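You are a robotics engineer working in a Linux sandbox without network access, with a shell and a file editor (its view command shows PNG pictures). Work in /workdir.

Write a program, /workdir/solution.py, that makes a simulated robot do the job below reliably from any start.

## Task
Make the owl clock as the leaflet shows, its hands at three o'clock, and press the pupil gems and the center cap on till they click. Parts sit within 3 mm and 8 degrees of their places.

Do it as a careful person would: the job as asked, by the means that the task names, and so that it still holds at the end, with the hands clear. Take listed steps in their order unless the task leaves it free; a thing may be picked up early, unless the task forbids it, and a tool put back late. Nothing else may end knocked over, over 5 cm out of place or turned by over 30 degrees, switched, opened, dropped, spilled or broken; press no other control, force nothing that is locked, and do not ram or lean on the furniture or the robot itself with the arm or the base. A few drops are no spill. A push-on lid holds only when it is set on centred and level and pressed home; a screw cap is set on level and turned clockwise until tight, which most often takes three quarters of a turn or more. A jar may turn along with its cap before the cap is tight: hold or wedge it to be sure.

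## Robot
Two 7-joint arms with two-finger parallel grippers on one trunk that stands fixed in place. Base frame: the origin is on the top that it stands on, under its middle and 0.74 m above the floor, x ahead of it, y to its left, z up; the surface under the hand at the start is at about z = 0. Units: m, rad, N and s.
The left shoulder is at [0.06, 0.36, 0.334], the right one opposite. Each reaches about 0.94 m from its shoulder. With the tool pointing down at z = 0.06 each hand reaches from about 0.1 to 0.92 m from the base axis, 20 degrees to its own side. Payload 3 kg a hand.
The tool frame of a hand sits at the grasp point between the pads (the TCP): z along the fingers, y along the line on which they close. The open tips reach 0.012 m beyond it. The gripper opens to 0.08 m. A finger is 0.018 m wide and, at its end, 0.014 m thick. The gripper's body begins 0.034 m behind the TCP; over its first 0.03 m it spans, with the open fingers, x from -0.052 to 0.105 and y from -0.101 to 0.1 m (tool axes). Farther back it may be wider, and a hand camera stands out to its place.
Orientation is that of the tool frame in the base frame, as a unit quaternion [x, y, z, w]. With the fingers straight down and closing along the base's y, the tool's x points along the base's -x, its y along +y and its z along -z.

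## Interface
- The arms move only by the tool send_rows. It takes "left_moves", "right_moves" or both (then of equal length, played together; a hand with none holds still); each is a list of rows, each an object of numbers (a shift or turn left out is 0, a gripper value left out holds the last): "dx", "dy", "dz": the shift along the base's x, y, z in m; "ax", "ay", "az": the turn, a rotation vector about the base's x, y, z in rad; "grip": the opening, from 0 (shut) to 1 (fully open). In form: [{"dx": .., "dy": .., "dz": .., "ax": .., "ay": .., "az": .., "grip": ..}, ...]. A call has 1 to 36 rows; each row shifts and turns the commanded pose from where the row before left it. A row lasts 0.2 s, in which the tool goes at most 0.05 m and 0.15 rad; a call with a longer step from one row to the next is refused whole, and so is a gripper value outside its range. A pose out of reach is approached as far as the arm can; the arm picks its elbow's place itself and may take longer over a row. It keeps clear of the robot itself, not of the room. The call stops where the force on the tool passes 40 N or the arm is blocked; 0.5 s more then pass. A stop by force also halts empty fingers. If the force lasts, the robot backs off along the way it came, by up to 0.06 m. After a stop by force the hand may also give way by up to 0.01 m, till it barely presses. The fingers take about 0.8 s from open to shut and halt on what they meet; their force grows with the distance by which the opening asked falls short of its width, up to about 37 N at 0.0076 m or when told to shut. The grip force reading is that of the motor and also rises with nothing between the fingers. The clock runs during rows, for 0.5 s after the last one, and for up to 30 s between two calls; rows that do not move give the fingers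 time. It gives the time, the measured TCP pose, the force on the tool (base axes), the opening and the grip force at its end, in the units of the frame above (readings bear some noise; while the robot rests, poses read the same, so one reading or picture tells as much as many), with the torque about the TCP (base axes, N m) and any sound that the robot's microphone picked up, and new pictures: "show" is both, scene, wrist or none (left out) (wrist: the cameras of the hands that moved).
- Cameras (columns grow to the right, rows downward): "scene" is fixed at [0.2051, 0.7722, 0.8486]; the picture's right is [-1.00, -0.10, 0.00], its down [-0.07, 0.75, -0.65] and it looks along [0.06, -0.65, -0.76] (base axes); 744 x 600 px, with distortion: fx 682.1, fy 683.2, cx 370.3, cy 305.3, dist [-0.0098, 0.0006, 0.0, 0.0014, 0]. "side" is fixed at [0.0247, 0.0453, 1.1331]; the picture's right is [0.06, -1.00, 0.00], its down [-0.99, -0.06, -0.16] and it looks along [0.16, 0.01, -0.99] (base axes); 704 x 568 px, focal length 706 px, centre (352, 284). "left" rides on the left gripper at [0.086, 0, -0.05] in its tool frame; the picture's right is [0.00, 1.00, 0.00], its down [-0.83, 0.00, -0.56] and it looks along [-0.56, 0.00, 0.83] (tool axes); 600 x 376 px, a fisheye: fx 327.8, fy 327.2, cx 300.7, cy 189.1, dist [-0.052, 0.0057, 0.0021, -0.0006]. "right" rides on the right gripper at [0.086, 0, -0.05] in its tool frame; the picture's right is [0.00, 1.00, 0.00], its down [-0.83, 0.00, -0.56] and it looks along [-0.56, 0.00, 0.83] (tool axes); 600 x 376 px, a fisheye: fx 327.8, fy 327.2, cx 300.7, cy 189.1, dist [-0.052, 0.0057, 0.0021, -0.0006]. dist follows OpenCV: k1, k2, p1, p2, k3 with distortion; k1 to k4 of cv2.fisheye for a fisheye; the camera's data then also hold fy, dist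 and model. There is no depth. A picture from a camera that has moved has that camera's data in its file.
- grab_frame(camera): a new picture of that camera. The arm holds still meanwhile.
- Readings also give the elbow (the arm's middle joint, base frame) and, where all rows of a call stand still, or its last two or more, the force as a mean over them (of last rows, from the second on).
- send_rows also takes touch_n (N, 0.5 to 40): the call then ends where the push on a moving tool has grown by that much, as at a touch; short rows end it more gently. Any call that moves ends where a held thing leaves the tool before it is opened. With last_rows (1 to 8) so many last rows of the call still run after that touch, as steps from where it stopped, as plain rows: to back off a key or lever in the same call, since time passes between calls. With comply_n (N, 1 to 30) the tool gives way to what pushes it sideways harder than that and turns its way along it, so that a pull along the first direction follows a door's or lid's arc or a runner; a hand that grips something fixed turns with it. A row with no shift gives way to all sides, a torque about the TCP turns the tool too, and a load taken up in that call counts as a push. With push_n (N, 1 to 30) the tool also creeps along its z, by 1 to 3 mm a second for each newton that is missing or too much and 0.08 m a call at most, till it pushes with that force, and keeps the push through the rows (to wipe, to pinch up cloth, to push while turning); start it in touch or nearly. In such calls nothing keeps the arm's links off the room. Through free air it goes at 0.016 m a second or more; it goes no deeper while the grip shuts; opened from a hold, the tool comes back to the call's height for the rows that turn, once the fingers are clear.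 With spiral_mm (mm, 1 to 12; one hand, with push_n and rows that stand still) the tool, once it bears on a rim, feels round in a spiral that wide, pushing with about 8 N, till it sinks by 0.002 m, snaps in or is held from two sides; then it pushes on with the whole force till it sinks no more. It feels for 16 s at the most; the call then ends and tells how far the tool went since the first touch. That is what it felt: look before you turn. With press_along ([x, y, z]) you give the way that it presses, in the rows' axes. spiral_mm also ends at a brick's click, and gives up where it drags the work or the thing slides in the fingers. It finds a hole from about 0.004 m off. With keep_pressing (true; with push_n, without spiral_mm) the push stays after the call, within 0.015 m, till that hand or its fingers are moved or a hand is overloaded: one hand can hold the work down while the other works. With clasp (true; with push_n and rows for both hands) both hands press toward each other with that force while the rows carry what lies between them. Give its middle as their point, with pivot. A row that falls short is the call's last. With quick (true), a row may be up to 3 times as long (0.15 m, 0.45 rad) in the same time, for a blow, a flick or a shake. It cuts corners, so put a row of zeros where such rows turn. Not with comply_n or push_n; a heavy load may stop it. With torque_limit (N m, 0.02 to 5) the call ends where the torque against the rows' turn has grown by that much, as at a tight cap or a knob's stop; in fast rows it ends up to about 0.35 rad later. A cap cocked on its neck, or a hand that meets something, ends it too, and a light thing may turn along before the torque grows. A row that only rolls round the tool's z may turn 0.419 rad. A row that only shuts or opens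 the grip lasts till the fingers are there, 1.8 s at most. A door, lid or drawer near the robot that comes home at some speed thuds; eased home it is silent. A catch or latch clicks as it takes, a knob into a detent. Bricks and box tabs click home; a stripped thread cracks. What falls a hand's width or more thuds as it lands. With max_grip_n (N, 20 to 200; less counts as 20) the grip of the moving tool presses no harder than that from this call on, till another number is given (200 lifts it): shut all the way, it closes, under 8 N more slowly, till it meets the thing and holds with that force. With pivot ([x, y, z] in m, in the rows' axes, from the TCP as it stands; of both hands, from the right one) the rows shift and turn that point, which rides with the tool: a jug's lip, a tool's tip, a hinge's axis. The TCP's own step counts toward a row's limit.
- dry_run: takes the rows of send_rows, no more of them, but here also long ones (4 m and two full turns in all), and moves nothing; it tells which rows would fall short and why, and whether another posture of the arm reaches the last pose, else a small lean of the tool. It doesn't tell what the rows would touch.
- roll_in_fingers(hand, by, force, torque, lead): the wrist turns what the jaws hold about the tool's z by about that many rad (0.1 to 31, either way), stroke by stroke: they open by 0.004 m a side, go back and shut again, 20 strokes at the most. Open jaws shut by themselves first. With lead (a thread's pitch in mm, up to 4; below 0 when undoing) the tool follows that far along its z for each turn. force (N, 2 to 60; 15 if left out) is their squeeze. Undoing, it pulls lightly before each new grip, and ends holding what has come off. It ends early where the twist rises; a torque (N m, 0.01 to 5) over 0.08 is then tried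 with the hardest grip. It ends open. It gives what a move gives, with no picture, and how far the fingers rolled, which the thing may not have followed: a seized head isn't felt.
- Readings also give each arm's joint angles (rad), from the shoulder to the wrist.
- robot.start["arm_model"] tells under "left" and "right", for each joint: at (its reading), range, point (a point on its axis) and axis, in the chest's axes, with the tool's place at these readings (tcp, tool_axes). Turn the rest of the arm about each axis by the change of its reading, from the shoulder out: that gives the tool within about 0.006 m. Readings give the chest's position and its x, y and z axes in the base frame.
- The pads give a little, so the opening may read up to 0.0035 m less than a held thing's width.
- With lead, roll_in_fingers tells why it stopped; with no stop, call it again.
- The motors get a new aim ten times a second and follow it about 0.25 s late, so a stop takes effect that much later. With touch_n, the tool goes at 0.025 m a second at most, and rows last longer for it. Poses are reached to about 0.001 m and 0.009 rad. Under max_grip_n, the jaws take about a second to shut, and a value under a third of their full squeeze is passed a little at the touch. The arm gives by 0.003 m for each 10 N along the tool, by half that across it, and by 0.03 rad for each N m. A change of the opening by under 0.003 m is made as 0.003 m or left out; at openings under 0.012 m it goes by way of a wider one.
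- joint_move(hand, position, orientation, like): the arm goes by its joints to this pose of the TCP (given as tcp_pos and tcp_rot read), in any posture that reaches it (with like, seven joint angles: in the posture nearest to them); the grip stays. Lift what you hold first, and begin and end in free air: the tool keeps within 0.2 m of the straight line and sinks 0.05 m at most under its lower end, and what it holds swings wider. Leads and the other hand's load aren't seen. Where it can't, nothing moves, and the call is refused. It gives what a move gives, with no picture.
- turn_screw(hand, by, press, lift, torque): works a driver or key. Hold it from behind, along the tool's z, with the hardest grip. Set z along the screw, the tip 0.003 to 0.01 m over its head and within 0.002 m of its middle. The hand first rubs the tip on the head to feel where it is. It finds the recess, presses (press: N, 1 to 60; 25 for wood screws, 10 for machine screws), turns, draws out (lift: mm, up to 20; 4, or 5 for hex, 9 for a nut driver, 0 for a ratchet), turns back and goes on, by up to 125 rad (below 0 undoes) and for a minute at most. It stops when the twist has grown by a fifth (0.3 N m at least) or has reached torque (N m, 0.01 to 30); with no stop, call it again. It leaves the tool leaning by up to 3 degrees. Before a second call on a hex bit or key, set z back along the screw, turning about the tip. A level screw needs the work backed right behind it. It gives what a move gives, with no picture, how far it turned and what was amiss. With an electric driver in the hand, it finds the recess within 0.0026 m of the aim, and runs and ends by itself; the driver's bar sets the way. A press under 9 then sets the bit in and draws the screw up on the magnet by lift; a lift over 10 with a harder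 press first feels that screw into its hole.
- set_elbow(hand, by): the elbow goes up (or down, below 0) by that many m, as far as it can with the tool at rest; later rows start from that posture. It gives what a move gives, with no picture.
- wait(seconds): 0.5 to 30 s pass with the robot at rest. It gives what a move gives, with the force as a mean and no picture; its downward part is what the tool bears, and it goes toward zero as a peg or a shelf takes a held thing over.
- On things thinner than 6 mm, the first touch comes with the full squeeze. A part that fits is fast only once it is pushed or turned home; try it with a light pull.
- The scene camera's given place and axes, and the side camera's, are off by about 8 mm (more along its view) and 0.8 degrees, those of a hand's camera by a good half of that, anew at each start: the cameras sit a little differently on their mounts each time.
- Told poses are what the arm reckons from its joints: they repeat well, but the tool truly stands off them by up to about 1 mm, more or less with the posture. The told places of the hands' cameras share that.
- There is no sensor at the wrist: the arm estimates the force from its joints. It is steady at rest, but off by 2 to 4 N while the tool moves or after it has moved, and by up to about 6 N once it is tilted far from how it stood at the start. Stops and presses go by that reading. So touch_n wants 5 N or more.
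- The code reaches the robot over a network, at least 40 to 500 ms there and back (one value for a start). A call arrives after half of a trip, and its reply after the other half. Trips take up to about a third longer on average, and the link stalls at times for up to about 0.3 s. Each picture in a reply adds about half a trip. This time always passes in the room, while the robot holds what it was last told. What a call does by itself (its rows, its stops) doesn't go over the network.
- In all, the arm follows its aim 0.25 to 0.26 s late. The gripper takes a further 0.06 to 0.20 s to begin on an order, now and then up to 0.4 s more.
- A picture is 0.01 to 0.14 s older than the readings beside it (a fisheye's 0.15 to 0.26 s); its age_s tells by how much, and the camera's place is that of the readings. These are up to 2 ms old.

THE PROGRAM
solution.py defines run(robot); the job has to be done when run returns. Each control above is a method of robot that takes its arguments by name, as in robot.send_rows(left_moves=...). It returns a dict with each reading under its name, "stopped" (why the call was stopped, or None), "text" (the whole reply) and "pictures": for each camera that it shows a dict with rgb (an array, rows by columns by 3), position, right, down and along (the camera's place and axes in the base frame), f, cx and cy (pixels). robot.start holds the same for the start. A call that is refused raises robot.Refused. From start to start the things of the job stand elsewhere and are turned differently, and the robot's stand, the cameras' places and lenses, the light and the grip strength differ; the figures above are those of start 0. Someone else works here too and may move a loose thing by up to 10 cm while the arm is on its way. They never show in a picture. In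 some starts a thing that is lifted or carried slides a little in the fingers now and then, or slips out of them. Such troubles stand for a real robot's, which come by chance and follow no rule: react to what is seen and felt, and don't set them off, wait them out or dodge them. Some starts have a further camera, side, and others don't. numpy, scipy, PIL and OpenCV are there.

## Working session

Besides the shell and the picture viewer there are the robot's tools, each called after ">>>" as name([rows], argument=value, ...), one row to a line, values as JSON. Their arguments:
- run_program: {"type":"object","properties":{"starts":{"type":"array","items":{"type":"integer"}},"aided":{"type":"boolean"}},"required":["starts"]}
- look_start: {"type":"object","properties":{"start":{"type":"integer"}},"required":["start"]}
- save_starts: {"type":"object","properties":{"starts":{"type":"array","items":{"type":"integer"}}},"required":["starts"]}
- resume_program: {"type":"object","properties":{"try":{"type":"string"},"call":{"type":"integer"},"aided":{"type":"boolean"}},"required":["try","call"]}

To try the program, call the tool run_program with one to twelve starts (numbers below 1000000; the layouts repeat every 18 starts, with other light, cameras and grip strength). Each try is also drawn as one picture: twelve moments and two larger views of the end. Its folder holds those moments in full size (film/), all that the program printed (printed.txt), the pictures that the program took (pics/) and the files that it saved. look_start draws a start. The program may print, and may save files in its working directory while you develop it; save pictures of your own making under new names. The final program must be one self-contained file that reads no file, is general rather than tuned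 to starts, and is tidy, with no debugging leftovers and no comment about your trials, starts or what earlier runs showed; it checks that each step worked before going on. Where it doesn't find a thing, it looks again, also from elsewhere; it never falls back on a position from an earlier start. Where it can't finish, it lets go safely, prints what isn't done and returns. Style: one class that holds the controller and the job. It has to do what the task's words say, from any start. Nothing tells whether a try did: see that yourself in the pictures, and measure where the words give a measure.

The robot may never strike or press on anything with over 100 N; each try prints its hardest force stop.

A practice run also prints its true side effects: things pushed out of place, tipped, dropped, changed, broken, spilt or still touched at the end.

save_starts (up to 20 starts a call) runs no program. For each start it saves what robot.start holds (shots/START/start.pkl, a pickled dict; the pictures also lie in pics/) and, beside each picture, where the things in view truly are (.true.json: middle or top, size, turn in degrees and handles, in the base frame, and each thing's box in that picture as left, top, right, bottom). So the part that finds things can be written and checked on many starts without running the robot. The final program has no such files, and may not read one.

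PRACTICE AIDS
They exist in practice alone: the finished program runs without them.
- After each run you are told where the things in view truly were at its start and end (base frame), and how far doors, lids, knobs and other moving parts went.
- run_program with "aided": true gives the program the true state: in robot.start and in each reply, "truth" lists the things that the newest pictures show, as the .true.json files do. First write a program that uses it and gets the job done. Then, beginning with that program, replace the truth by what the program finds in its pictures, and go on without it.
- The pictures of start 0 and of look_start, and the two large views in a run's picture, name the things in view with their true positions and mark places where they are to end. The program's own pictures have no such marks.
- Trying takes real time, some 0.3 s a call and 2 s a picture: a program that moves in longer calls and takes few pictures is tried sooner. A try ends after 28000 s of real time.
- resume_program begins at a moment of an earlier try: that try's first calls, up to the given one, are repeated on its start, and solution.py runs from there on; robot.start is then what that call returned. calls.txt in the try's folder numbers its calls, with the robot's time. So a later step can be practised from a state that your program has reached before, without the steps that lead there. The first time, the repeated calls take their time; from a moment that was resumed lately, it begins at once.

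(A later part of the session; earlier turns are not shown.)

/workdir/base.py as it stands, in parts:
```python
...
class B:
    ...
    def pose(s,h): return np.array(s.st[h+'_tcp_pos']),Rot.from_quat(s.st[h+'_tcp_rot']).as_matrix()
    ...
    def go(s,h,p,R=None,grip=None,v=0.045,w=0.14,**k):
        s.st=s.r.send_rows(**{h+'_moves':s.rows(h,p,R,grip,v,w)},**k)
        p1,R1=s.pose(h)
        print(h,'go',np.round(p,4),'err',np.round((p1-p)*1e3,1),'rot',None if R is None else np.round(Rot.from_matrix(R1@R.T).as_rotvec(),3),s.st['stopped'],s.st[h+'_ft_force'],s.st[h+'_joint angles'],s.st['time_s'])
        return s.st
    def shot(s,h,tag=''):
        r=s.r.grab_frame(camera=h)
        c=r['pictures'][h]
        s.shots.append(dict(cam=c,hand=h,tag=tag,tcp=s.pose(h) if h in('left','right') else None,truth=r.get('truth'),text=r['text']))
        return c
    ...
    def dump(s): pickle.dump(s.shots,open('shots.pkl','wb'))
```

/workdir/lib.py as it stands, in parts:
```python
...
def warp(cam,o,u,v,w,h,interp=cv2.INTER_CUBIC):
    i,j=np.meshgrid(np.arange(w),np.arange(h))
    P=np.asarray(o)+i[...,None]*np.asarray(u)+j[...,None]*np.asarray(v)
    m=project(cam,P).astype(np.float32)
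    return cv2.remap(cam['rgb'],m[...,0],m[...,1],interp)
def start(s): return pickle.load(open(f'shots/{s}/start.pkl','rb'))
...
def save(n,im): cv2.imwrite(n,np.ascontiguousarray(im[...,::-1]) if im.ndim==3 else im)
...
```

View /tmp/v/a.png

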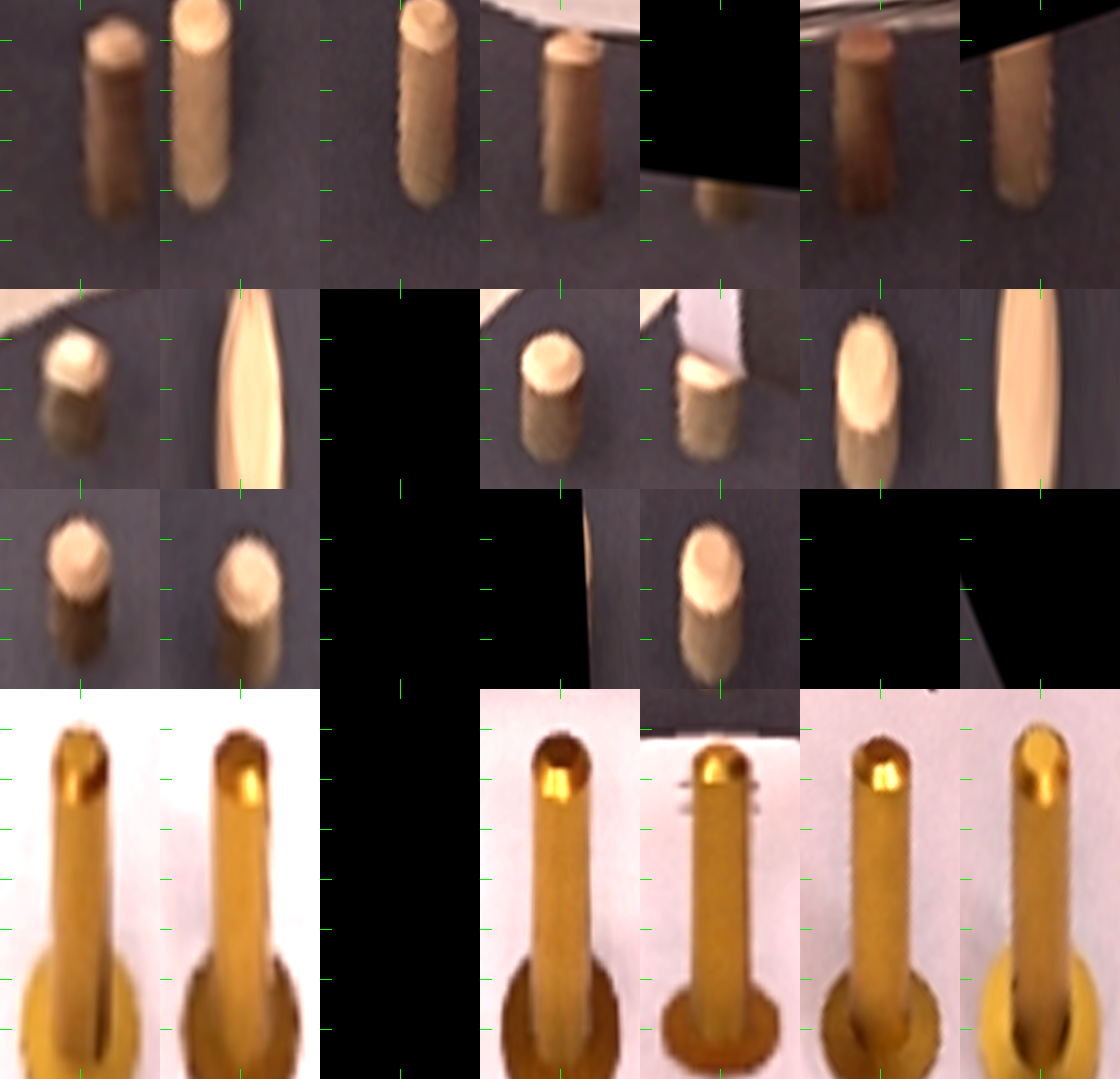

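```bash
cd /workdir
cat > /tmp/e2.py <<'E'
def run(robot):
    b=B(robot)
    b.go('left',[0.36,0.42,0.3]); b.go('right',[0.36,-0.42,0.3])
    def row(d,a): return dict(zip(['dx','dy','dz','ax','ay','az'],map(float,np.r_[d,a])))
    first=True
    for h,P in (('right',[0.035,0.223,0.013]),('left',[0.035,0.223,0.013]),('left',[0.08,-0.247,0.013]),('left',[0.061,-0.168,0.013]),('right',[0.061,-0.168,0.013]),('right',[0.247,0.315,0.02])):
        p0,R0=b.pose(h)
        for yaw in np.arange(-3,3.5,0.75):
            t=time.time()
            m=np.array([0.33,P[1]*0.5,0.2]); a=np.array([P[0],P[1],0.1])
            r=robot.dry_run(**{h+'_moves':[row(m-p0,[0,0,yaw]),row(a-m,[0,0,0]),row(P-a,[0,0,0])]})
            if first: print(r); first=False
            print(h,P,yaw,r['text'][:400].replace('\n',' | '),round(time.time()-t,2))
    b.go('right',[0.35,-0.2,0.2]);
    b.go('right',[0.25,0.1,0.2]);
    print(b.st['text'],b.st.keys())
    b.shot('scene');b.shot('side')
    b.dump()
E
cat base.py /tmp/e2.py > solution.py
```

```text
(no output)
```

>>> run_program(starts=[5])

```text
start 5: the program ran to its end; ended at 15 s after 60 calls; force stops 0; side effects: none; picture: runs/003_start5/film.png
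truly, at the start (base frame, m): owl clock body middle [0.325, 0.08, 0.036], turned -90.0 degrees; owl wing middle [0.439, 0.335, 0.014], turned 89.0 degrees; yellow eye disc middle [0.429, -0.072, 0.014], turned 125.0 degrees; owl foot middle [0.035, 0.223, 0.005], turned -54.0 degrees; owl wing middle [0.377, -0.233, 0.014], turned -157.0 degrees; teal eye disc middle [0.424, 0.256, 0.014], turned -7.0 degrees; owl foot middle [0.138, 0.24, 0.005], turned -41.0 degrees; owl beak middle [0.362, -0.114, 0.014], turned 178.0 degrees; hour hand middle [0.178, -0.049, 0.014], turned 102.0 degrees; minute hand middle [0.153, -0.135, 0.01], turned 50.0 degrees; pupil gem middle [0.31, 0.225, 0.016], turned -90.0 degrees; pupil gem middle [0.272, 0.269, 0.016], turned 77.0 degrees; center cap middle [0.32, -0.125, 0.016], turned -90.0 degrees; owl clock leaflet middle [0.596, 0.064, 0.133], turned -90.0 degrees; beige project board middle [0.325, 0.08, 0.005], turned -90.0 degrees
truly, at the end (base frame, m): owl clock body middle [0.325, 0.08, 0.036], turned -90.0 degrees; owl wing middle [0.439, 0.335, 0.014], turned 89.0 degrees; yellow eye disc middle [0.429, -0.072, 0.014], turned 125.0 degrees; owl foot middle [0.035, 0.223, 0.005], turned -54.0 degrees; owl wing middle [0.377, -0.233, 0.014], turned -157.0 degrees; teal eye disc middle [0.424, 0.256, 0.014], turned -7.0 degrees; owl foot middle [0.138, 0.24, 0.005], turned -41.0 degrees; owl beak middle [0.362, -0.114, 0.014], turned 178.0 degrees; hour hand middle [0.178, -0.049, 0.014], turned 102.0 degrees; minute hand middle [0.153, -0.135, 0.01], turned 50.0 degrees; pupil gem middle [0.31, 0.225, 0.016], turned -90.0 degrees; pupil gem middle [0.272, 0.269, 0.016], turned 77.0 degrees; center cap middle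 [0.32, -0.125, 0.016], turned -90.0 degrees; beige project board middle [0.325, 0.08, 0.005], turned -90.0 degrees; owl clock leaflet middle [0.596, 0.064, 0.133], turned -90.0 degrees
oes with the tool turned by [-0.017, 0.262, 0.0] rad about the base axes) 0.26
right [0.247, 0.315, 0.02] -0.75 right hand would fall short: row 2, 3 (row 2: the arm would meet the other arm; short by 0.046 m and 0.0 rad; another posture of the arm reaches the last pose) 0.32
right [0.247, 0.315, 0.02] 0.0 right hand would fall short: row 2, 3 (row 2: the arm would meet the robot's body; short by 0.009 m and 0.0 rad; no clear posture reaches the last pose from here; it does with the tool turned by [0.0, 0.262, 0.0] rad about the base axes) 0.32
right [0.247, 0.315, 0.02] 0.75 every row is in reach 0.31
right [0.247, 0.315, 0.02] 1.5 right hand would fall short: row 2, 3 (row 2: the arm would meet the robot's body; short by 0.018 m and 0.0 rad; no clear posture reaches the last pose from here; it does with the tool turned by [0.017, 0.262, 0.0] rad about the base axes) 0.32
right [0.247, 0.315, 0.02] 2.25 every row is in reach 0.36
right [0.247, 0.315, 0.02] 3.0 every row is in reach 0.37
right go [ 0.35 -0.2   0.2 ] err [-0.5  0.5 -1. ] rot None None [0.4, -0.8, 0.8] [0.613, -0.443, -0.122, 2.908, -0.089, 0.679, 0.572] 11.9
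right go [0.25 0.1  0.2 ] err [ 0.7 -0.2  0.7] rot None None [1.3, -0.5, 3.0] [0.881, 0.049, 0.295, 2.386, -0.023, 0.709, 1.194] 14.3
time_s: 14.3
left_tcp_pos: [0.3603, 0.4198, 0.2994]
left_tcp_rot: [0.001, 1.0, 0.0, -0.001]
left_ft_force: [-2.0, -0.7, 0.3]
left_wrist_torque: [0.14, -0.12, 0.03]
left_opening: 0.0801
left_grasp_force: 0.0
left_joint angles: [-0.176, -0.759, -0.021, 2.834, -0.017, 1.068, -0.183]
left_elbow: [-0.095, 0.3341, 0.62]
right_tcp_pos: [0.2507, 0.0998, 0.2007]
right_tcp_rot: [-0.001, 1.0, -0.001, 0.0]
right_ft_force: [1.3, -0.5, 3.0]
right_wrist_torque: [-0.02, 0.0, -0.02]
right_opening: 0.0801
right_grasp_force: 0.1
right_joint angles: [0.881, 0.049, 0.295, 2.386, -0.023, 0.709, 1.194]
right_elbow: [0.102, -0.2721, 0.6461]
right joints allow a turn about the tool's z of: [0.873, -4.712]
chest position: [0.0, 0.0002, 0.334]
chest axes: [[1.0, 0.0001, 0.0], [-0.0001, 1.0, 0.0], [0.0, 0.0, 1.0]] dict_keys(['stopped', 'text', 'time_s', 'left_tcp_pos', 'left_tcp_rot', 'left_ft_force', 'left_wrist_torque', 'left_opening', 'left_grasp_force', 'left_joint angles', 'left_elbow', 'right_tcp_pos', 'right_tcp_rot', 'right_ft_force', 'right_wrist_torque', 'right_opening', 'right_grasp_force', 'right_joint angles', 'right_elbow', "right joints allow a turn about the tool's z of", 'chest position', 'chest axes', 'pictures'])
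```

```bash
cd /workdir; cut -c1-420 runs/*_start5/printed.txt | head -60
```

```text
left go [0.36 0.42 0.3 ] err [ 0.2 -0.6 -0.7] rot None None [-0.5, -1.4, 0.1] [-0.175, -0.763, -0.021, 2.838, -0.016, 1.063, -0.183] 1.4
right go [ 0.36 -0.42  0.3 ] err [-0.4 -0.5  0.6] rot None None [2.2, -0.1, 0.4] [0.241, -0.833, -0.433, 2.824, -0.346, 1.122, 0.091] 4.1
{'stopped': None, 'text': "right hand would fall short: row 1, 2, 3 (row 1: the arm would meet the robot's body; short by 0.173 m and 0.96 rad; no clear posture reaches the last pose from here)", 'right hand would fall short': "row 1, 2, 3 (row 1: the arm would meet the robot's body; short by 0.173 m and 0.96 rad; no clear posture reaches the last pose from here)", 'pictures': {}}
right [0.035, 0.223, 0.013] -3.0 right hand would fall short: row 1, 2, 3 (row 1: the arm would meet the robot's body; short by 0.173 m and 0.96 rad; no clear posture reaches the last pose from here) 0.31
right [0.035, 0.223, 0.013] -2.25 right hand would fall short: row 1, 2, 3 (row 1: the arm would meet the robot's body; short by 0.092 m and 0.384 rad; no clear posture reaches the last pose from here) 0.28
right [0.035, 0.223, 0.013] -1.5 right hand would fall short: row 2, 3 (row 2: the arm would meet the robot's body; short by 0.244 m and 0.0 rad; no clear posture reaches the last pose from here) 0.34
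right [0.035, 0.223, 0.013] -0.75 right hand would fall short: row 2, 3 (row 2: the arm would meet the other arm; short by 0.111 m and 0.0 rad; no clear posture reaches the last pose from here) 0.35
right [0.035, 0.223, 0.013] 0.0 right hand would fall short: row 2, 3 (row 2: the arm would meet the other arm; short by 0.109 m and 0.0 rad; no clear posture reaches the last pose from here) 0.33
right [0.035, 0.223, 0.013] 0.75 right hand would fall short: row 2, 3 (row 2: the arm would meet the other arm; short by 0.109 m and 0.0 rad; no clear posture reaches the last pose from here) 0.34
right [0.035, 0.223, 0.013] 1.5 right hand would fall short: row 2, 3 (row 2: the arm would meet the other arm; short by 0.109 m and 0.0 rad; no clear posture reaches the last pose from here; it does with the tool turned by [0.401, 0.349, 0.0] rad about the base axes) 0.34
right [0.035, 0.223, 0.013] 2.25 right hand would fall short: row 2, 3 (row 2: the arm would meet the other arm; short by 0.109 m and 0.0 rad; no clear posture reaches the last pose from here) 0.36
right [0.035, 0.223, 0.013] 3.0 right hand would fall short: row 2, 3 (row 2: the arm would meet the other arm; short by 0.109 m and 0.0 rad; no clear posture reaches the last pose from here) 0.41
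left [0.035, 0.223, 0.013] -3.0 left hand would fall short: row 2, 3 (row 2: the arm would meet the robot's body; short by 0.22 m and 0.0 rad; no clear posture reaches the last pose from here) 0.74
left [0.035, 0.223, 0.013] -2.25 left hand would fall short: row 2, 3 (row 2: joint 2, 4 at its end (1 is at the shoulder); short by 0.201 m and 0.0 rad; no clear posture reaches the last pose from here) 0.32
left [0.035, 0.223, 0.013] -1.5 left hand would fall short: row 2, 3 (row 2: joint 2, 4 at its end (1 is at the shoulder); short by 0.2 m and 0.0 rad; no clear posture reaches the last pose from here) 0.26
left [0.035, 0.223, 0.013] -0.75 left hand would fall short: row 2, 3 (row 2: joint 2, 4 at its end (1 is at the shoulder); short by 0.2 m and 0.0 rad; no clear posture reaches the last pose from here) 0.25
left [0.035, 0.223, 0.013] 0.0 left hand would fall short: row 2, 3 (row 2: joint 2, 4 at its end (1 is at the shoulder); short by 0.2 m and 0.0 rad; no clear posture reaches the last pose from here) 0.27
left [0.035, 0.223, 0.013] 0.75 left hand would fall short: row 2, 3 (row 2: joint 2, 4 at its end (1 is at the shoulder); short by 0.201 m and 0.0 rad; no clear posture reaches the last pose from here) 0.26
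left [0.035, 0.223, 0.013] 1.5 left hand would fall short: row 2, 3 (row 2: joint 4 at its end (1 is at the shoulder); short by 0.205 m and 0.0 rad; no clear posture reaches the last pose from here; it does with the tool turned by [0.401, 0.349, 0.0] rad about the base axes) 0.27
left [0.035, 0.223, 0.013] 2.25 left hand would fall short: row 1, 2, 3 (row 1: the arm would meet the robot's body; short by 0.008 m and 0.052 rad; no clear posture reaches the last pose from here) 0.29
left [0.035, 0.223, 0.013] 3.0 left hand would fall short: row 1, 2, 3 (row 1: the arm would meet the robot's body; short by 0.071 m and 0.646 rad; no clear posture reaches the last pose from here) 0.32
left [0.08, -0.247, 0.013] -3.0 left hand would fall short: row 2, 3 (row 2: the arm would meet the robot's body; short by 0.065 m and 0.0 rad; no clear posture reaches the last pose from here) 0.42
left [0.08, -0.247, 0.013] -2.25 left hand would fall short: row 2, 3 (row 2: the arm would meet the other arm; short by 0.056 m and 0.0 rad; no clear posture reaches the last pose from here) 0.35
left [0.08, -0.247, 0.013] -1.5 left hand would fall short: row 2, 3 (row 2: the arm would meet the other arm; short by 0.054 m and 0.0 rad; no clear posture reaches the last pose from here) 0.35
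left [0.08, -0.247, 0.013] -0.75 left hand would fall short: row 2, 3 (row 2: the arm would meet the other arm; short by 0.08 m and 0.0 rad; no clear posture reaches the last pose from here) 0.36
left [0.08, -0.247, 0.013] 0.0 left hand would fall short: row 2, 3 (row 2: the arm would meet the robot's body; short by 0.073 m and 0.0 rad; no clear posture reaches the last pose from here) 0.36
left [0.08, -0.247, 0.013] 0.75 left hand would fall short: row 2, 3 (row 2: the arm would meet the other arm; short by 0.082 m and 0.0 rad; no clear posture reaches the last pose from here) 0.36
left [0.08, -0.247, 0.013] 1.5 left hand would fall short: row 2, 3 (row 2: the arm would meet the robot's body; short by 0.221 m and 0.0 rad; no clear posture reaches the last pose from here) 0.36
left [0.08, -0.247, 0.013] 2.25 left hand would fall short: row 1, 2, 3 (row 1: the arm would meet the robot's body; short by 0.097 m and 0.384 rad; no clear posture reaches the last pose from here) 0.34
left [0.08, -0.247, 0.013] 3.0 left hand would fall short: row 1, 2, 3 (row 1: the arm would meet the robot's body; short by 0.179 m and 0.977 rad; no clear posture reaches the last pose from here) 0.31
left [0.061, -0.168, 0.013] -3.0 left hand would fall short: row 2, 3 (row 2: the arm would meet the robot's body; short by 0.025 m and 0.0 rad; no clear posture reaches the last pose from here; it does with the tool turned by [-0.262, -0.035, 0.0] rad about the base axes) 0.42
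left [0.061, -0.168, 0.013] -2.25 every row is in reach 0.35
left [0.061, -0.168, 0.013] -1.5 every row is in reach 0.09
left [0.061, -0.168, 0.013] -0.75 every row is in reach 0.1
left [0.061, -0.168, 0.013] 0.0 left hand would fall short: row 2, 3 (row 2: the arm would meet the robot's body; short by 0.028 m and 0.0 rad; no clear posture reaches the last pose from here; it does with the tool turned by [-0.524, 0.0, 0.0] rad about the base axes) 0.35
left [0.061, -0.168, 0.013] 0.75 left hand would fall short: row 2, 3 (row 2: the arm would meet the robot's body; short by 0.025 m and 0.0 rad; another posture of the arm reaches the last pose) 0.35
left [0.061, -0.168, 0.013] 1.5 left hand would fall short: row 2, 3 (row 2: the arm would meet the robot's body; short by 0.181 m and 0.0 rad; no clear posture reaches the last pose from here; it does with the tool turned by [-0.524, 0.035, 0.0] rad about the base axes) 0.32
left [0.061, -0.168, 0.013] 2.25 left hand would fall short: row 1, 2, 3 (row 1: the arm would meet the robot's body; short by 0.08 m and 0.349 rad; another posture of the arm reaches the last pose) 0.28
left [0.061, -0.168, 0.013] 3.0 left hand would fall short: row 1, 2, 3 (row 1: the arm would meet the robot's body; short by 0.159 m and 0.925 rad; no clear posture reaches the last pose from here; it does with the tool turned by [-0.209, -0.157, 0.0] rad about the base axes) 0.3
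right [0.061, -0.168, 0.013] -3.0 right hand would fall short: row 1, 2, 3 (row 1: the arm would meet the robot's body; short by 0.082 m and 0.698 rad; no clear posture reaches the last pose from here; it does with the tool turned by [-0.314, -0.419, 0.0] rad about the base axes) 0.32
right [0.061, -0.168, 0.013] -2.25 right hand would fall short: row 1, 2, 3 (row 1: the arm would meet the robot's body; short by 0.017 m and 0.105 rad; another posture of the arm reaches the last pose) 0.28
right [0.061, -0.168, 0.013] -1.5 right hand would fall short: row 2, 3 (row 2: joint 4 at its end (1 is at the shoulder); short by 0.133 m and 0.0 rad; another posture of the arm reaches the last pose) 0.27
right [0.061, -0.168, 0.013] -0.75 right hand would fall short: row 2, 3 (row 2: joint 4 at its end (1 is at the shoulder); short by 0.133 m and 0.0 rad; another posture of the arm reaches the last pose) 0.26
right [0.061, -0.168, 0.013] 0.0 right hand would fall short: row 2, 3 (row 2: joint 4 at its end (1 is at the shoulder); short by 0.133 m and 0.0 rad; no clear posture reaches the last pose from here; it does with the tool turned by [-0.262, 0.0, 0.0] rad about the base axes) 0.26
right [0.061, -0.168, 0.013] 0.75 right hand would fall short: row 2, 3 (row 2: joint 4 at its end (1 is at the shoulder); short by 0.133 m and 0.0 rad; another posture of the arm reaches the last pose) 0.27
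right [0.061, -0.168, 0.013] 1.5 right hand would fall short: row 2, 3 (row 2: joint 4 at its end (1 is at the shoulder); short by 0.133 m and 0.0 rad; no clear posture reaches the last pose from here; it does with the tool turned by [-0.262, 0.017, 0.0] rad about the base axes) 0.26
right [0.061, -0.168, 0.013] 2.25 right hand would fall short: row 2, 3 (row 2: joint 4 at its end (1 is at the shoulder); short by 0.133 m and 0.0 rad; another posture of the arm reaches the last pose) 0.31
right [0.061, -0.168, 0.013] 3.0 right hand would fall short: row 2, 3 (row 2: joint 4 at its end (1 is at the shoulder); short by 0.133 m and 0.0 rad; no clear posture reaches the last pose from here; it does with the tool turned by [-0.209, -0.157, 0.0] rad about the base axes) 0.38
right [0.247, 0.315, 0.02] -3.0 right hand would fall short: row 1, 2, 3 (row 1: the arm would meet the robot's body; short by 0.197 m and 1.012 rad; another posture of the arm reaches the last pose) 0.29
right [0.247, 0.315, 0.02] -2.25 right hand would fall short: row 1, 2, 3 (row 1: the arm would meet the robot's body; short by 0.114 m and 0.436 rad; no clear posture reaches the last pose from here; it does with the tool turned by [0.157, 0.209, 0.0] rad about the base axes) 0.31
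right [0.247, 0.315, 0.02] -1.5 right hand would fall short: row 2, 3 (row 2: the arm would meet the robot's body; short by 0.143 m and 0.0 rad; no clear posture reaches the last pose from here; it does with the tool turned by [-0.017, 0.262, 0.0] rad about the base axes) 0.26
right [0.247, 0.315, 0.02] -0.75 right hand would fall short: row 2, 3 (row 2: the arm would meet the other arm; short by 0.046 m and 0.0 rad; another posture of the arm reaches the last pose) 0.32
right [0.247, 0.315, 0.02] 0.0 right hand would fall short: row 2, 3 (row 2: the arm would meet the robot's body; short by 0.009 m and 0.0 rad; no clear posture reaches the last pose from here; it does with the tool turned by [0.0, 0.262, 0.0] rad about the base axes) 0.32
right [0.247, 0.315, 0.02] 0.75 every row is in reach 0.31
right [0.247, 0.315, 0.02] 1.5 right hand would fall short: row 2, 3 (row 2: the arm would meet the robot's body; short by 0.018 m and 0.0 rad; no clear posture reaches the last pose from here; it does with the tool turned by [0.017, 0.262, 0.0] rad about the base axes) 0.32
right [0.247, 0.315, 0.02] 2.25 every row is in reach 0.36
right [0.247, 0.315, 0.02] 3.0 every row is in reach 0.37
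right go [ 0.35 -0.2   0.2 ] err [-0.5  0.5 -1. ] rot None None [0.4, -0.8, 0.8] [0.613, -0.443, -0.122, 2.908, -0.089, 0.679, 0.572] 11.9
right go [0.25 0.1  0.2 ] err [ 0.7 -0.2  0.7] rot None None [1.3, -0.5, 3.0] [0.881, 0.049, 0.295, 2.386, -0.023, 0.709, 1.194] 14.3
time_s: 14.3
```

```bash
cd /workdir
python3 -c "
from lib import *
ims=[]
px=0.004
for s,c in ((12,'scene'),(12,'side'),(2,'scene'),(5,'side'),(6,'side'),(16,'side')):
    d=start(s)
    im=warp(d['pictures'][c],[0.9,1.0,0],[0,-px,0],[-px,0,0],500,300)
    for x in np.arange(-0.2,0.9,0.2): j=int(round((0.9-x)/px)); im[j,::4]=[0,255,0]; cv2.putText(im,'%.1f'%x,(0,j),0,0.4,(0,255,0))
    for y in np.arange(-0.8,1,0.2): i=int(round((1.0-y)/px)); im[::4,i]=[0,255,0]; cv2.putText(im,'%.1f'%y,(i,295),0,0.4,(0,255,0))
    cv2.putText(im,f'{s} {c}',(40,15),0,0.5,(0,255,255))
    ims.append(im)
top=np.vstack([np.hstack(ims[:3]),np.hstack(ims[3:])])
ims=[]
px=0.002
for s,c in ((1,'scene'),(6,'scene'),(7,'scene'),(10,'scene'),(5,'side')):
    d=start(s)
    im=warp(d['pictures'][c],[0.3,0,0.9],[-px,0,0],[0,0,-px],300,470)
    for z in np.arange(0,0.9,0.1): j=int(round((0.9-z)/px)); im[j,::4]=[0,255,0]; cv2.putText(im,'%.1f'%z,(0,j),0,0.4,(0,255,0))
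    for x in np.arange(-0.2,0.3,0.1): i=int(round((0.3-x)/px)); im[::4,i]=[0,255,0]; cv2.putText(im,'%.1f'%x,(i,465),0,0.4,(0,255,0))
    ims.append(im)
save('/tmp/v/a.png',np.vstack([top,np.hstack(ims)]))
"
```

```text
(no output)
```

View /tmp/v/a.png

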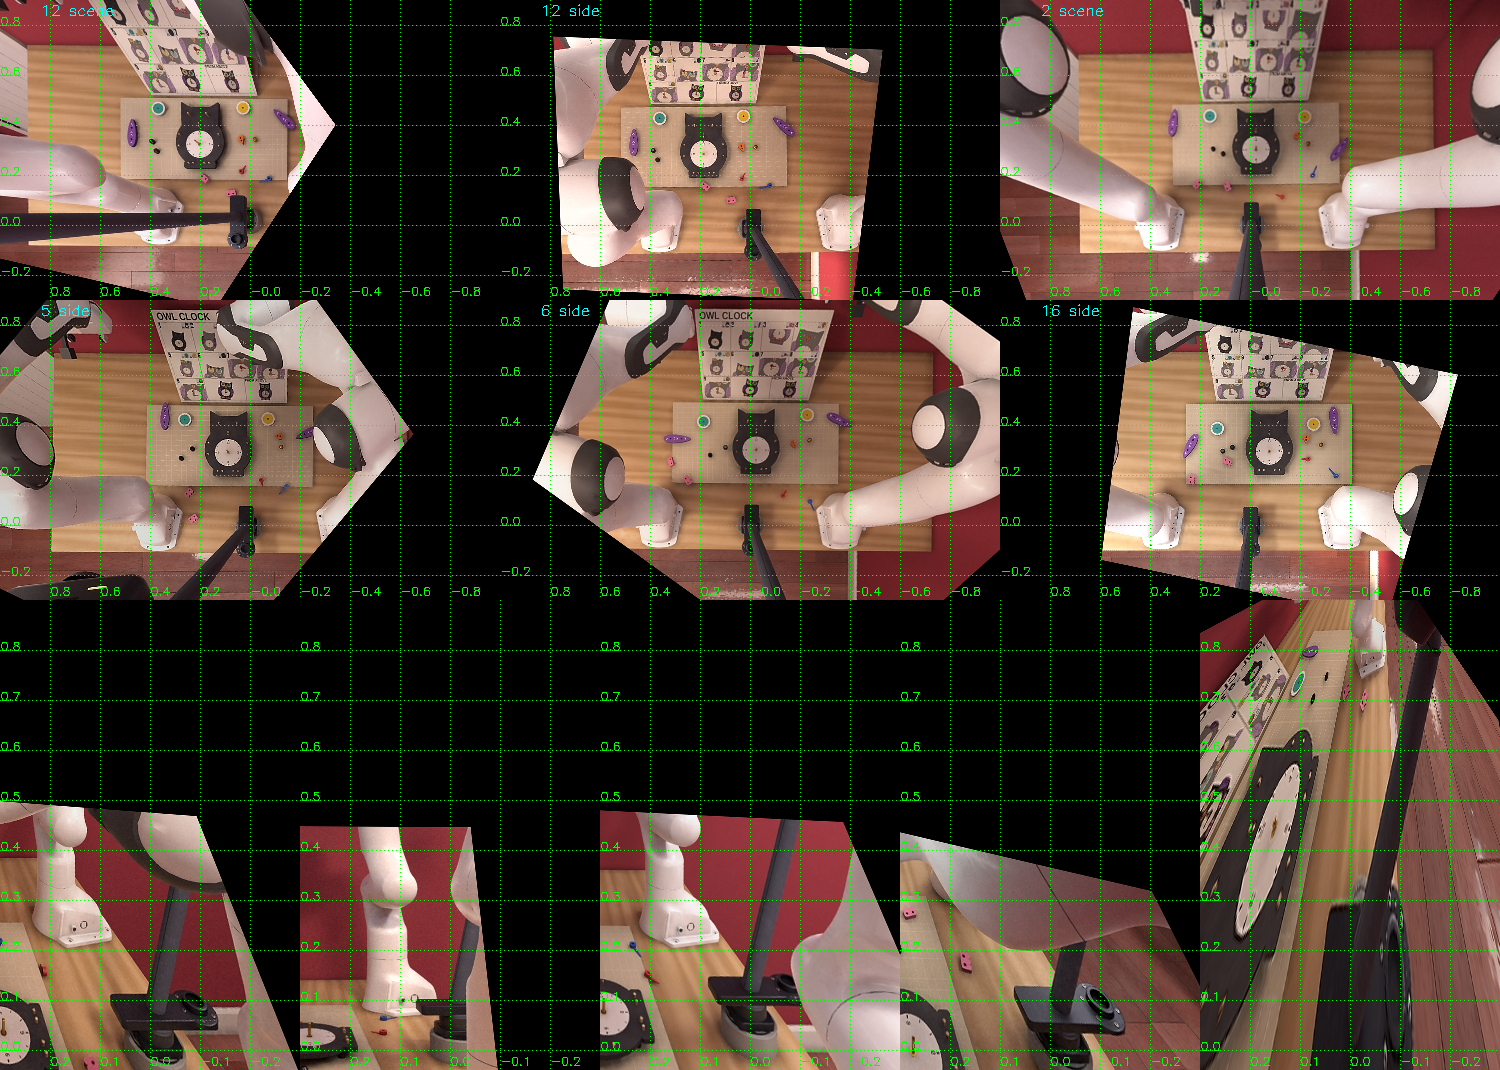

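```bash
cd /workdir
cat > kin.py <<'E'
import numpy as np
from scipy.spatial.transform import Rotation
DOWN=np.diag([-1.,1.,-1.])
def rot(v): return Rotation.from_rotvec(v).as_matrix()
def chain(a,b,n,r): return [(*p,r) for p in np.linspace(a,b,n)]
class Kin:
    def __init__(s,start):
        s.arm={}
        chest=np.array(start['chest position'])
        for h,m in start['arm_model'].items():
            P=np.array(m['point'])+chest; A=np.array(m['axis']); A/=np.linalg.norm(A,axis=1)[:,None]
            tcp=np.array(m['tcp'])+chest; T=Rotation.from_matrix(np.array(m['tool_axes']).T).as_matrix()
            fore=A[4]*np.sign(A[4]@(P[4]-P[3]))
            side=A[5]  # wrist pitch axis
            tool=lambda *p: tcp+T@np.array(p)
            links=[
             chain(P[1]-.065*A[1],P[1]+.065*A[1],3,.06),
             [],
             chain(P[1]+.3*(P[2]-P[1]),P[2],4,.06)+chain(P[3]-.055*A[3],P[3]+.055*A[3],3,.058),
             [],
             chain(P[4]-.35*fore,P[4]-.2*fore,3,.06)+chain(P[4]-.13*fore-.07*side,P[4]-.08*side,3,.045),
             chain(P[4]-.02*side,tool(0,0,-.215),2,.055),
             chain(tool(0,0,-.17),tool(0,0,-.125),2,.048)+chain(tool(0,-.07,-.068),tool(0,.07,-.068),5,.036)
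             +chain(tool(.05,0,-.09),tool(.09,0,-.06),2,.026)+[(*tool(.06,0,-.125),.03)]]
            s.arm[h]=dict(P=P,A=A,at=np.array(m['at']),lim=np.array(m['range']),tcp=tcp,T=T,
                 balls=np.array(sum(links,[])),link=np.concatenate([[i]*len(l) for i,l in enumerate(links)]).astype(int))
    def fk(s,h,q):
        m=s.arm[h]; n=len(q)
        R=np.tile(np.eye(3),(n,1,1)); t=np.zeros((n,3)); Rs=[];ts=[]
        for i in range(7):
            Ri=rot((q[:,i]-m['at'][i])[:,None]*m['A'][i])
            t=t+np.einsum('nij,nj->ni',R,m['P'][i]-Ri@m['P'][i]); R=R@Ri
            Rs.append(R);ts.append(t)
        return np.stack(Rs,1),np.stack(ts,1)
    def tool(s,h,q):
        R,t=s.fk(h,q); m=s.arm[h]
        return R[:,6]@m['tcp']+t[:,6],R[:,6]@m['T']
    def ik(s,h,p,T,q,iters=40):
        m=s.arm[h]; q=q.copy()
        for it in range(iters):
            R,t=s.fk(h,q); tip=R[:,6]@m['tcp']+t[:,6]
            e=np.c_[p-tip,.3*Rotation.from_matrix(T@(R[:,6]@m['T']).transpose(0,2,1)).as_rotvec()]
            A=np.einsum('nkij,kj->nki',R,m['A']); P=np.einsum('nkij,kj->nki',R,m['P'])+t
            J=np.concatenate([np.cross(A,tip[:,None]-P),.3*A],2)
            lo,hi=m['lim'][:,0]+.06,m['lim'][:,1]-.06
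            g=np.einsum('nki,ni->nk',J,e)
            J=J*~(((q<=lo)&(g<0))|((q>=hi)&(g>0)))[...,None]
            d=np.einsum('nki,ni->nk',J,np.linalg.solve(J.transpose(0,2,1)@J+np.eye(6)*3e-4,e[...,None])[...,0])
            q=np.clip(q+d/np.maximum(1,np.abs(d).max(1)/.5)[:,None],lo,hi)
        return q,np.linalg.norm(e,axis=1)<1e-3
    def balls(s,h,q):
        R,t=s.fk(h,q); m=s.arm[h]
        return np.einsum('nkij,kj->nki',R[:,m['link']],m['balls'][:,:3])+t[:,m['link']],m['balls'][:,3]
    def base(s,h):
        x,y,_=s.arm[h]['P'][0]
        return chain((x,y,.1),(x,y,.27),4,.06)+chain((x,y,.02),(x-.08,y,.06),2,.078)+chain((x-.11,y-.05,0),(x-.11,y+.05,0),2,.045)
    def clear(s,h,q,qo):
        o='left' if h=='right' else 'right'
        B,r=s.balls(h,q); link=s.arm[h]['link']
        Bo,ro=s.balls(o,qo[None])
        mast=chain((0,0,.02),(0,0,.03),1,.055)+chain((.05,0,.088),(-.08,0,.088),5,.034)+chain((0,0,.12),(-.13,0,.83),20,.026)+chain((-.13,-.08,.88),(-.13,.08,.88),3,.07)
        O=np.vstack([mast,s.base(o),np.c_[Bo[0],ro]])
        gap=lambda B,r,O:(np.linalg.norm(B[:,:,None]-O[...,None,:,:3],axis=-1)-r[:,None]-O[...,None,:,3]).min((1,2))
        far=link>=4; near=link<=2; end=link>=5
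        c1=gap(B[:,link>0],r[link>0],O); c2=gap(B[:,far],r[far],np.array(s.base(h)))
        c3=gap(B[:,end],r[end],np.concatenate([B[:,near],np.tile(r[near],(len(q),1))[...,None]],2))
        c4=(B[...,2]-r).min(1)
        return np.c_[c1,c2,c3,c4]
E
cat > /tmp/k1.py <<'E'
import sys,time; sys.path.insert(0,'/workdir')
from lib import start; from kin import *
np.set_printoptions(precision=3,suppress=True,linewidth=160)
K=Kin(start(5))
for h,q in (('right',[0.881,0.049,0.295,2.386,-0.023,0.709,1.194]),('left',[-0.176,-0.759,-0.021,2.834,-0.017,1.068,-0.183]),('left',[-2.155,0.862,2.183,2.955,-0.845,0.97,0.803])):
    p,T=K.tool(h,np.array([q])); print(p,Rotation.from_matrix(T).as_quat())
rng=np.random.default_rng(0)
park=np.array([-1.57,-0.1,0,0.8,0,1.57,0])
for P in ([0.035,0.223],[0.047,0.22],[0.08,-0.247],[0.138,0.24],[0.061,-0.168],[0.082,0.186],[0.077,-0.094],[0.112,0.073],[.174,.247]):
  for h in ('left','right'):
    C=[(y,pi) for y in np.arange(-np.pi,np.pi,np.pi/12) for pi in (-0.7,-0.5,-0.25,0,0.25)]
    T=np.array([rot([0,0,y])@DOWN@rot([0,-pi,0]) for y,pi in C]); n=8
    T=np.repeat(T,n,0); lim=K.arm[h]['lim']
    t0=time.time()
    q,ok=K.ik(h,np.array([*P,0.014]),T,rng.uniform(lim[:,0],lim[:,1],(len(T),7)))
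    c=K.clear(h,q,park); v=np.where(ok,c[:,:3].min(1),-1)
    out=[]
    for pi in (-0.7,-0.5,-0.25,0,0.25):
        m=np.repeat([a[1]==pi for a in C],n); i=np.argmax(np.where(m,v,-2)); out.append('%5.0fmm@%4.1f'%(v[i]*1e3,C[i//n][0]))
    i=np.argmax(v)
    print(P,h[0],*out,q[i].round(2),'camz %.3f'%(T[i]@[.086,0,-.05])[2],round(time.time()-t0,1))
E
python3 /tmp/k1.py
```

```text
[[0.251 0.1   0.201]] [[ 0.  1. -0.  0.]]
[[0.36 0.42 0.3 ]] [[-0.     1.     0.    -0.001]]
[[0.35  0.299 0.2  ]] [[-0.001  1.    -0.003  0.002]]
[0.035, 0.223] l    27mm@-1.0    11mm@-0.8    -7mm@-0.5    25mm@ 1.6    42mm@ 1.6 [ 1.72  0.46 -0.15  2.76 -2.78 -0.19 -0.36] camz 0.027 0.5
[0.035, 0.223] r    27mm@-1.0    11mm@-0.8    -7mm@-0.5    25mm@ 1.6    42mm@ 1.6 [-2.8  -1.56 -1.87  2.08 -1.92  1.15  0.93] camz 0.027 0.3
[0.047, 0.22] l    33mm@-1.0    16mm@-0.8    -2mm@-0.5    27mm@ 1.8    30mm@ 1.6 [ 1.85  0.27 -0.29  2.98  0.67  0.66 -0.19] camz 0.094 0.4
[0.047, 0.22] r    33mm@-1.0    16mm@-0.8    -2mm@-0.5    27mm@ 1.8    47mm@ 1.8 [ 1.09  0.72  0.38  2.13 -0.9   0.17  0.4 ] camz 0.027 0.4
[0.08, -0.247] l     7mm@ 0.8     5mm@ 0.5   -12mm@ 0.5     1mm@-1.6    30mm@-1.8 [-2.73 -1.3  -2.04  1.97 -1.63  0.83  0.55] camz 0.027 0.4
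[0.08, -0.247] r    14mm@ 0.5     5mm@ 0.5   -12mm@ 0.5 -1000mm@-3.1    30mm@-1.8 [ 1.38  0.44 -0.16  2.83 -2.78 -0.14 -0.45] camz 0.027 0.4
[0.138, 0.24] l    38mm@-0.3    26mm@-0.3    19mm@-1.8    29mm@ 2.1    57mm@ 2.1 [ 0.37  0.57  0.89  2.96  1.73 -0.39  1.64] camz 0.027 0.5
[0.138, 0.24] r    38mm@-0.3    30mm@-1.8    19mm@-1.8    29mm@ 1.8    57mm@ 2.1 [ 0.17  1.67  1.32  1.97 -1.78  1.13  0.08] camz 0.027 0.4
[0.061, -0.168] l    28mm@ 0.3    28mm@ 1.0    37mm@ 1.0    36mm@ 0.5    33mm@-2.4 [ 1.46  0.79 -0.01  1.76 -2.76 -0.42 -0.98] camz 0.070 0.4
[0.061, -0.168] r    28mm@ 0.3    37mm@ 1.3    38mm@ 1.8    47mm@-2.1    37mm@-2.1 [ 2.46  0.34 -0.44  2.93  2.16  0.17  1.97] camz 0.050 0.4
[0.082, 0.186] l    41mm@-0.5    44mm@-0.8    33mm@-0.8    59mm@ 2.1    61mm@ 2.1 [ 1.42  0.48 -0.24  2.69 -2.58 -0.27 -0.42] camz 0.027 0.4
[0.082, 0.186] r    41mm@-0.5    45mm@-1.0    40mm@-2.1    59mm@ 2.1    54mm@ 2.4 [-2.75 -1.22 -2.01  2.07 -1.44  1.03  0.25] camz 0.050 0.4
[0.077, -0.094] l    28mm@-0.3    15mm@-0.3     4mm@-2.1    26mm@ 2.1    40mm@ 1.8 [ 0.29  1.13  1.13  2.24 -1.21  1.1  -2.19] camz 0.027 0.4
[0.077, -0.094] r    28mm@-0.3    15mm@-0.3     4mm@-2.1    28mm@ 1.8    43mm@ 2.1 [-0.49  1.14  0.99  2.93 -2.17  0.8   0.42] camz 0.027 0.4
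[0.112, 0.073] l    25mm@ 0.0    17mm@ 0.0     9mm@ 0.0    26mm@-2.1    43mm@-2.4 [-2.8  -0.54 -2.59  2.67 -2.22  0.03  0.69] camz 0.027 0.4
[0.112, 0.073] r    25mm@ 0.0    17mm@ 0.0     9mm@ 0.0    26mm@-2.4    43mm@-2.4 [ 0.48  0.69  0.79  2.39 -0.69  0.6  -2.08] camz 0.027 0.4
[0.174, 0.247] l    56mm@ 0.0    35mm@-1.6    35mm@-1.6    46mm@ 2.1    68mm@ 2.6 [-0.09  0.68  1.    2.9   1.76 -0.49  1.76] camz 0.027 0.4
[0.174, 0.247] r    56mm@ 0.0    45mm@-1.6    35mm@-1.6    46mm@ 2.1    73mm@ 2.4 [ 1.17  0.72  0.2   2.    0.27  0.32 -1.29] camz 0.027 0.4
```

```bash
cd /workdir; cat > /tmp/e3.py <<'E'
def run(robot):
    b=B(robot); K=Kin(robot.start); rng=np.random.default_rng(0)
    b.go('left',[0.40,0.36,0.4]); b.go('right',[0.40,-0.36,0.4])
    def jm(h,q):
        p,T=K.tool(h,np.array([q]))
        try:
            t=b.st['time_s']
            b.st=robot.joint_move(hand=h,position=p[0].tolist(),orientation=Rot.from_matrix(T[0]).as_quat().tolist(),like=list(map(float,q)))
            print('jm',h,np.round(q,2),np.round(np.array(b.st[h+'_joint angles'])-q,3),np.round((b.pose(h)[0]-p[0])*1e3,1),b.st['stopped'],round(b.st['time_s']-t,1),b.st[h+'_ft_force'])
        except robot.Refused as e: print('refused',e)
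    def row(d,a): return dict(zip(['dx','dy','dz','ax','ay','az'],map(float,np.r_[d,a])))
    h='right'
    b.go(h,[0.35,-0.05,0.15])
    P=np.array([0.33,-0.02,0.1])
    for k in range(3):
        P=P+[0.01,0.02,0]
        b.go(h,P,DOWN)
        b.st=robot.wait(seconds=0.5); print('wait',np.round((b.pose(h)[0]-P)*1e3,1))
        b.st=robot.wait(seconds=1); print('wait',np.round((b.pose(h)[0]-P)*1e3,1))
        for i in range(3): b.go(h,P,DOWN)
    for i in range(4):
        b.st=robot.send_rows(right_moves=[{'dz':-0.002}]*3); print('down',b.pose(h)[0],b.st['right_tcp_rot'],b.st['right_ft_force'])
    for i in range(6):
        b.st=robot.send_rows(right_moves=[{'dx':0.0003}]); print('x',b.pose(h)[0],b.st['right_tcp_rot'],b.st['right_ft_force'])
    b.go(h,[0.35,-0.2,0.1],DOWN)
    for g in (0.65,0.4,0.22,0.0,1.0):
        b.st=robot.send_rows(right_moves=[{'grip':g}]); print(g,b.st['right_opening'],b.st['right_grasp_force'],b.st['time_s']); b.shot(h,'grip')
    b.go(h,[0.4,-0.3,0.3],DOWN)
    jm('left',[-1.57,-0.1,0,0.8,0,1.57,0]); print(b.st['text'][:300])
    jm('right',[0.7,0,0,2.2,0,0.9,0.7])
    p0,R0=b.pose(h); out=[]
    for i in range(500):
        P=np.array([rng.uniform(0.03,0.2),rng.uniform(-0.25,0.25),0.014]); yaw=rng.uniform(-np.pi,np.pi); pi=rng.choice([-0.7,-0.5,-0.25,0,0,0.25])
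        T=rot([0,0,yaw])@DOWN@rot([0,-pi,0])
        r=robot.dry_run(right_moves=[row(P-p0,Rot.from_matrix(T@R0.T).as_rotvec())])
        out.append((P,T,yaw,pi,r['text']))
    pickle.dump((out,b.st),open('oracle.pkl','wb'))
    b.shot('scene');b.shot('side')
    b.dump()
E
cat base.py kin.py /tmp/e3.py > solution.py
```

```text
(no output)
```

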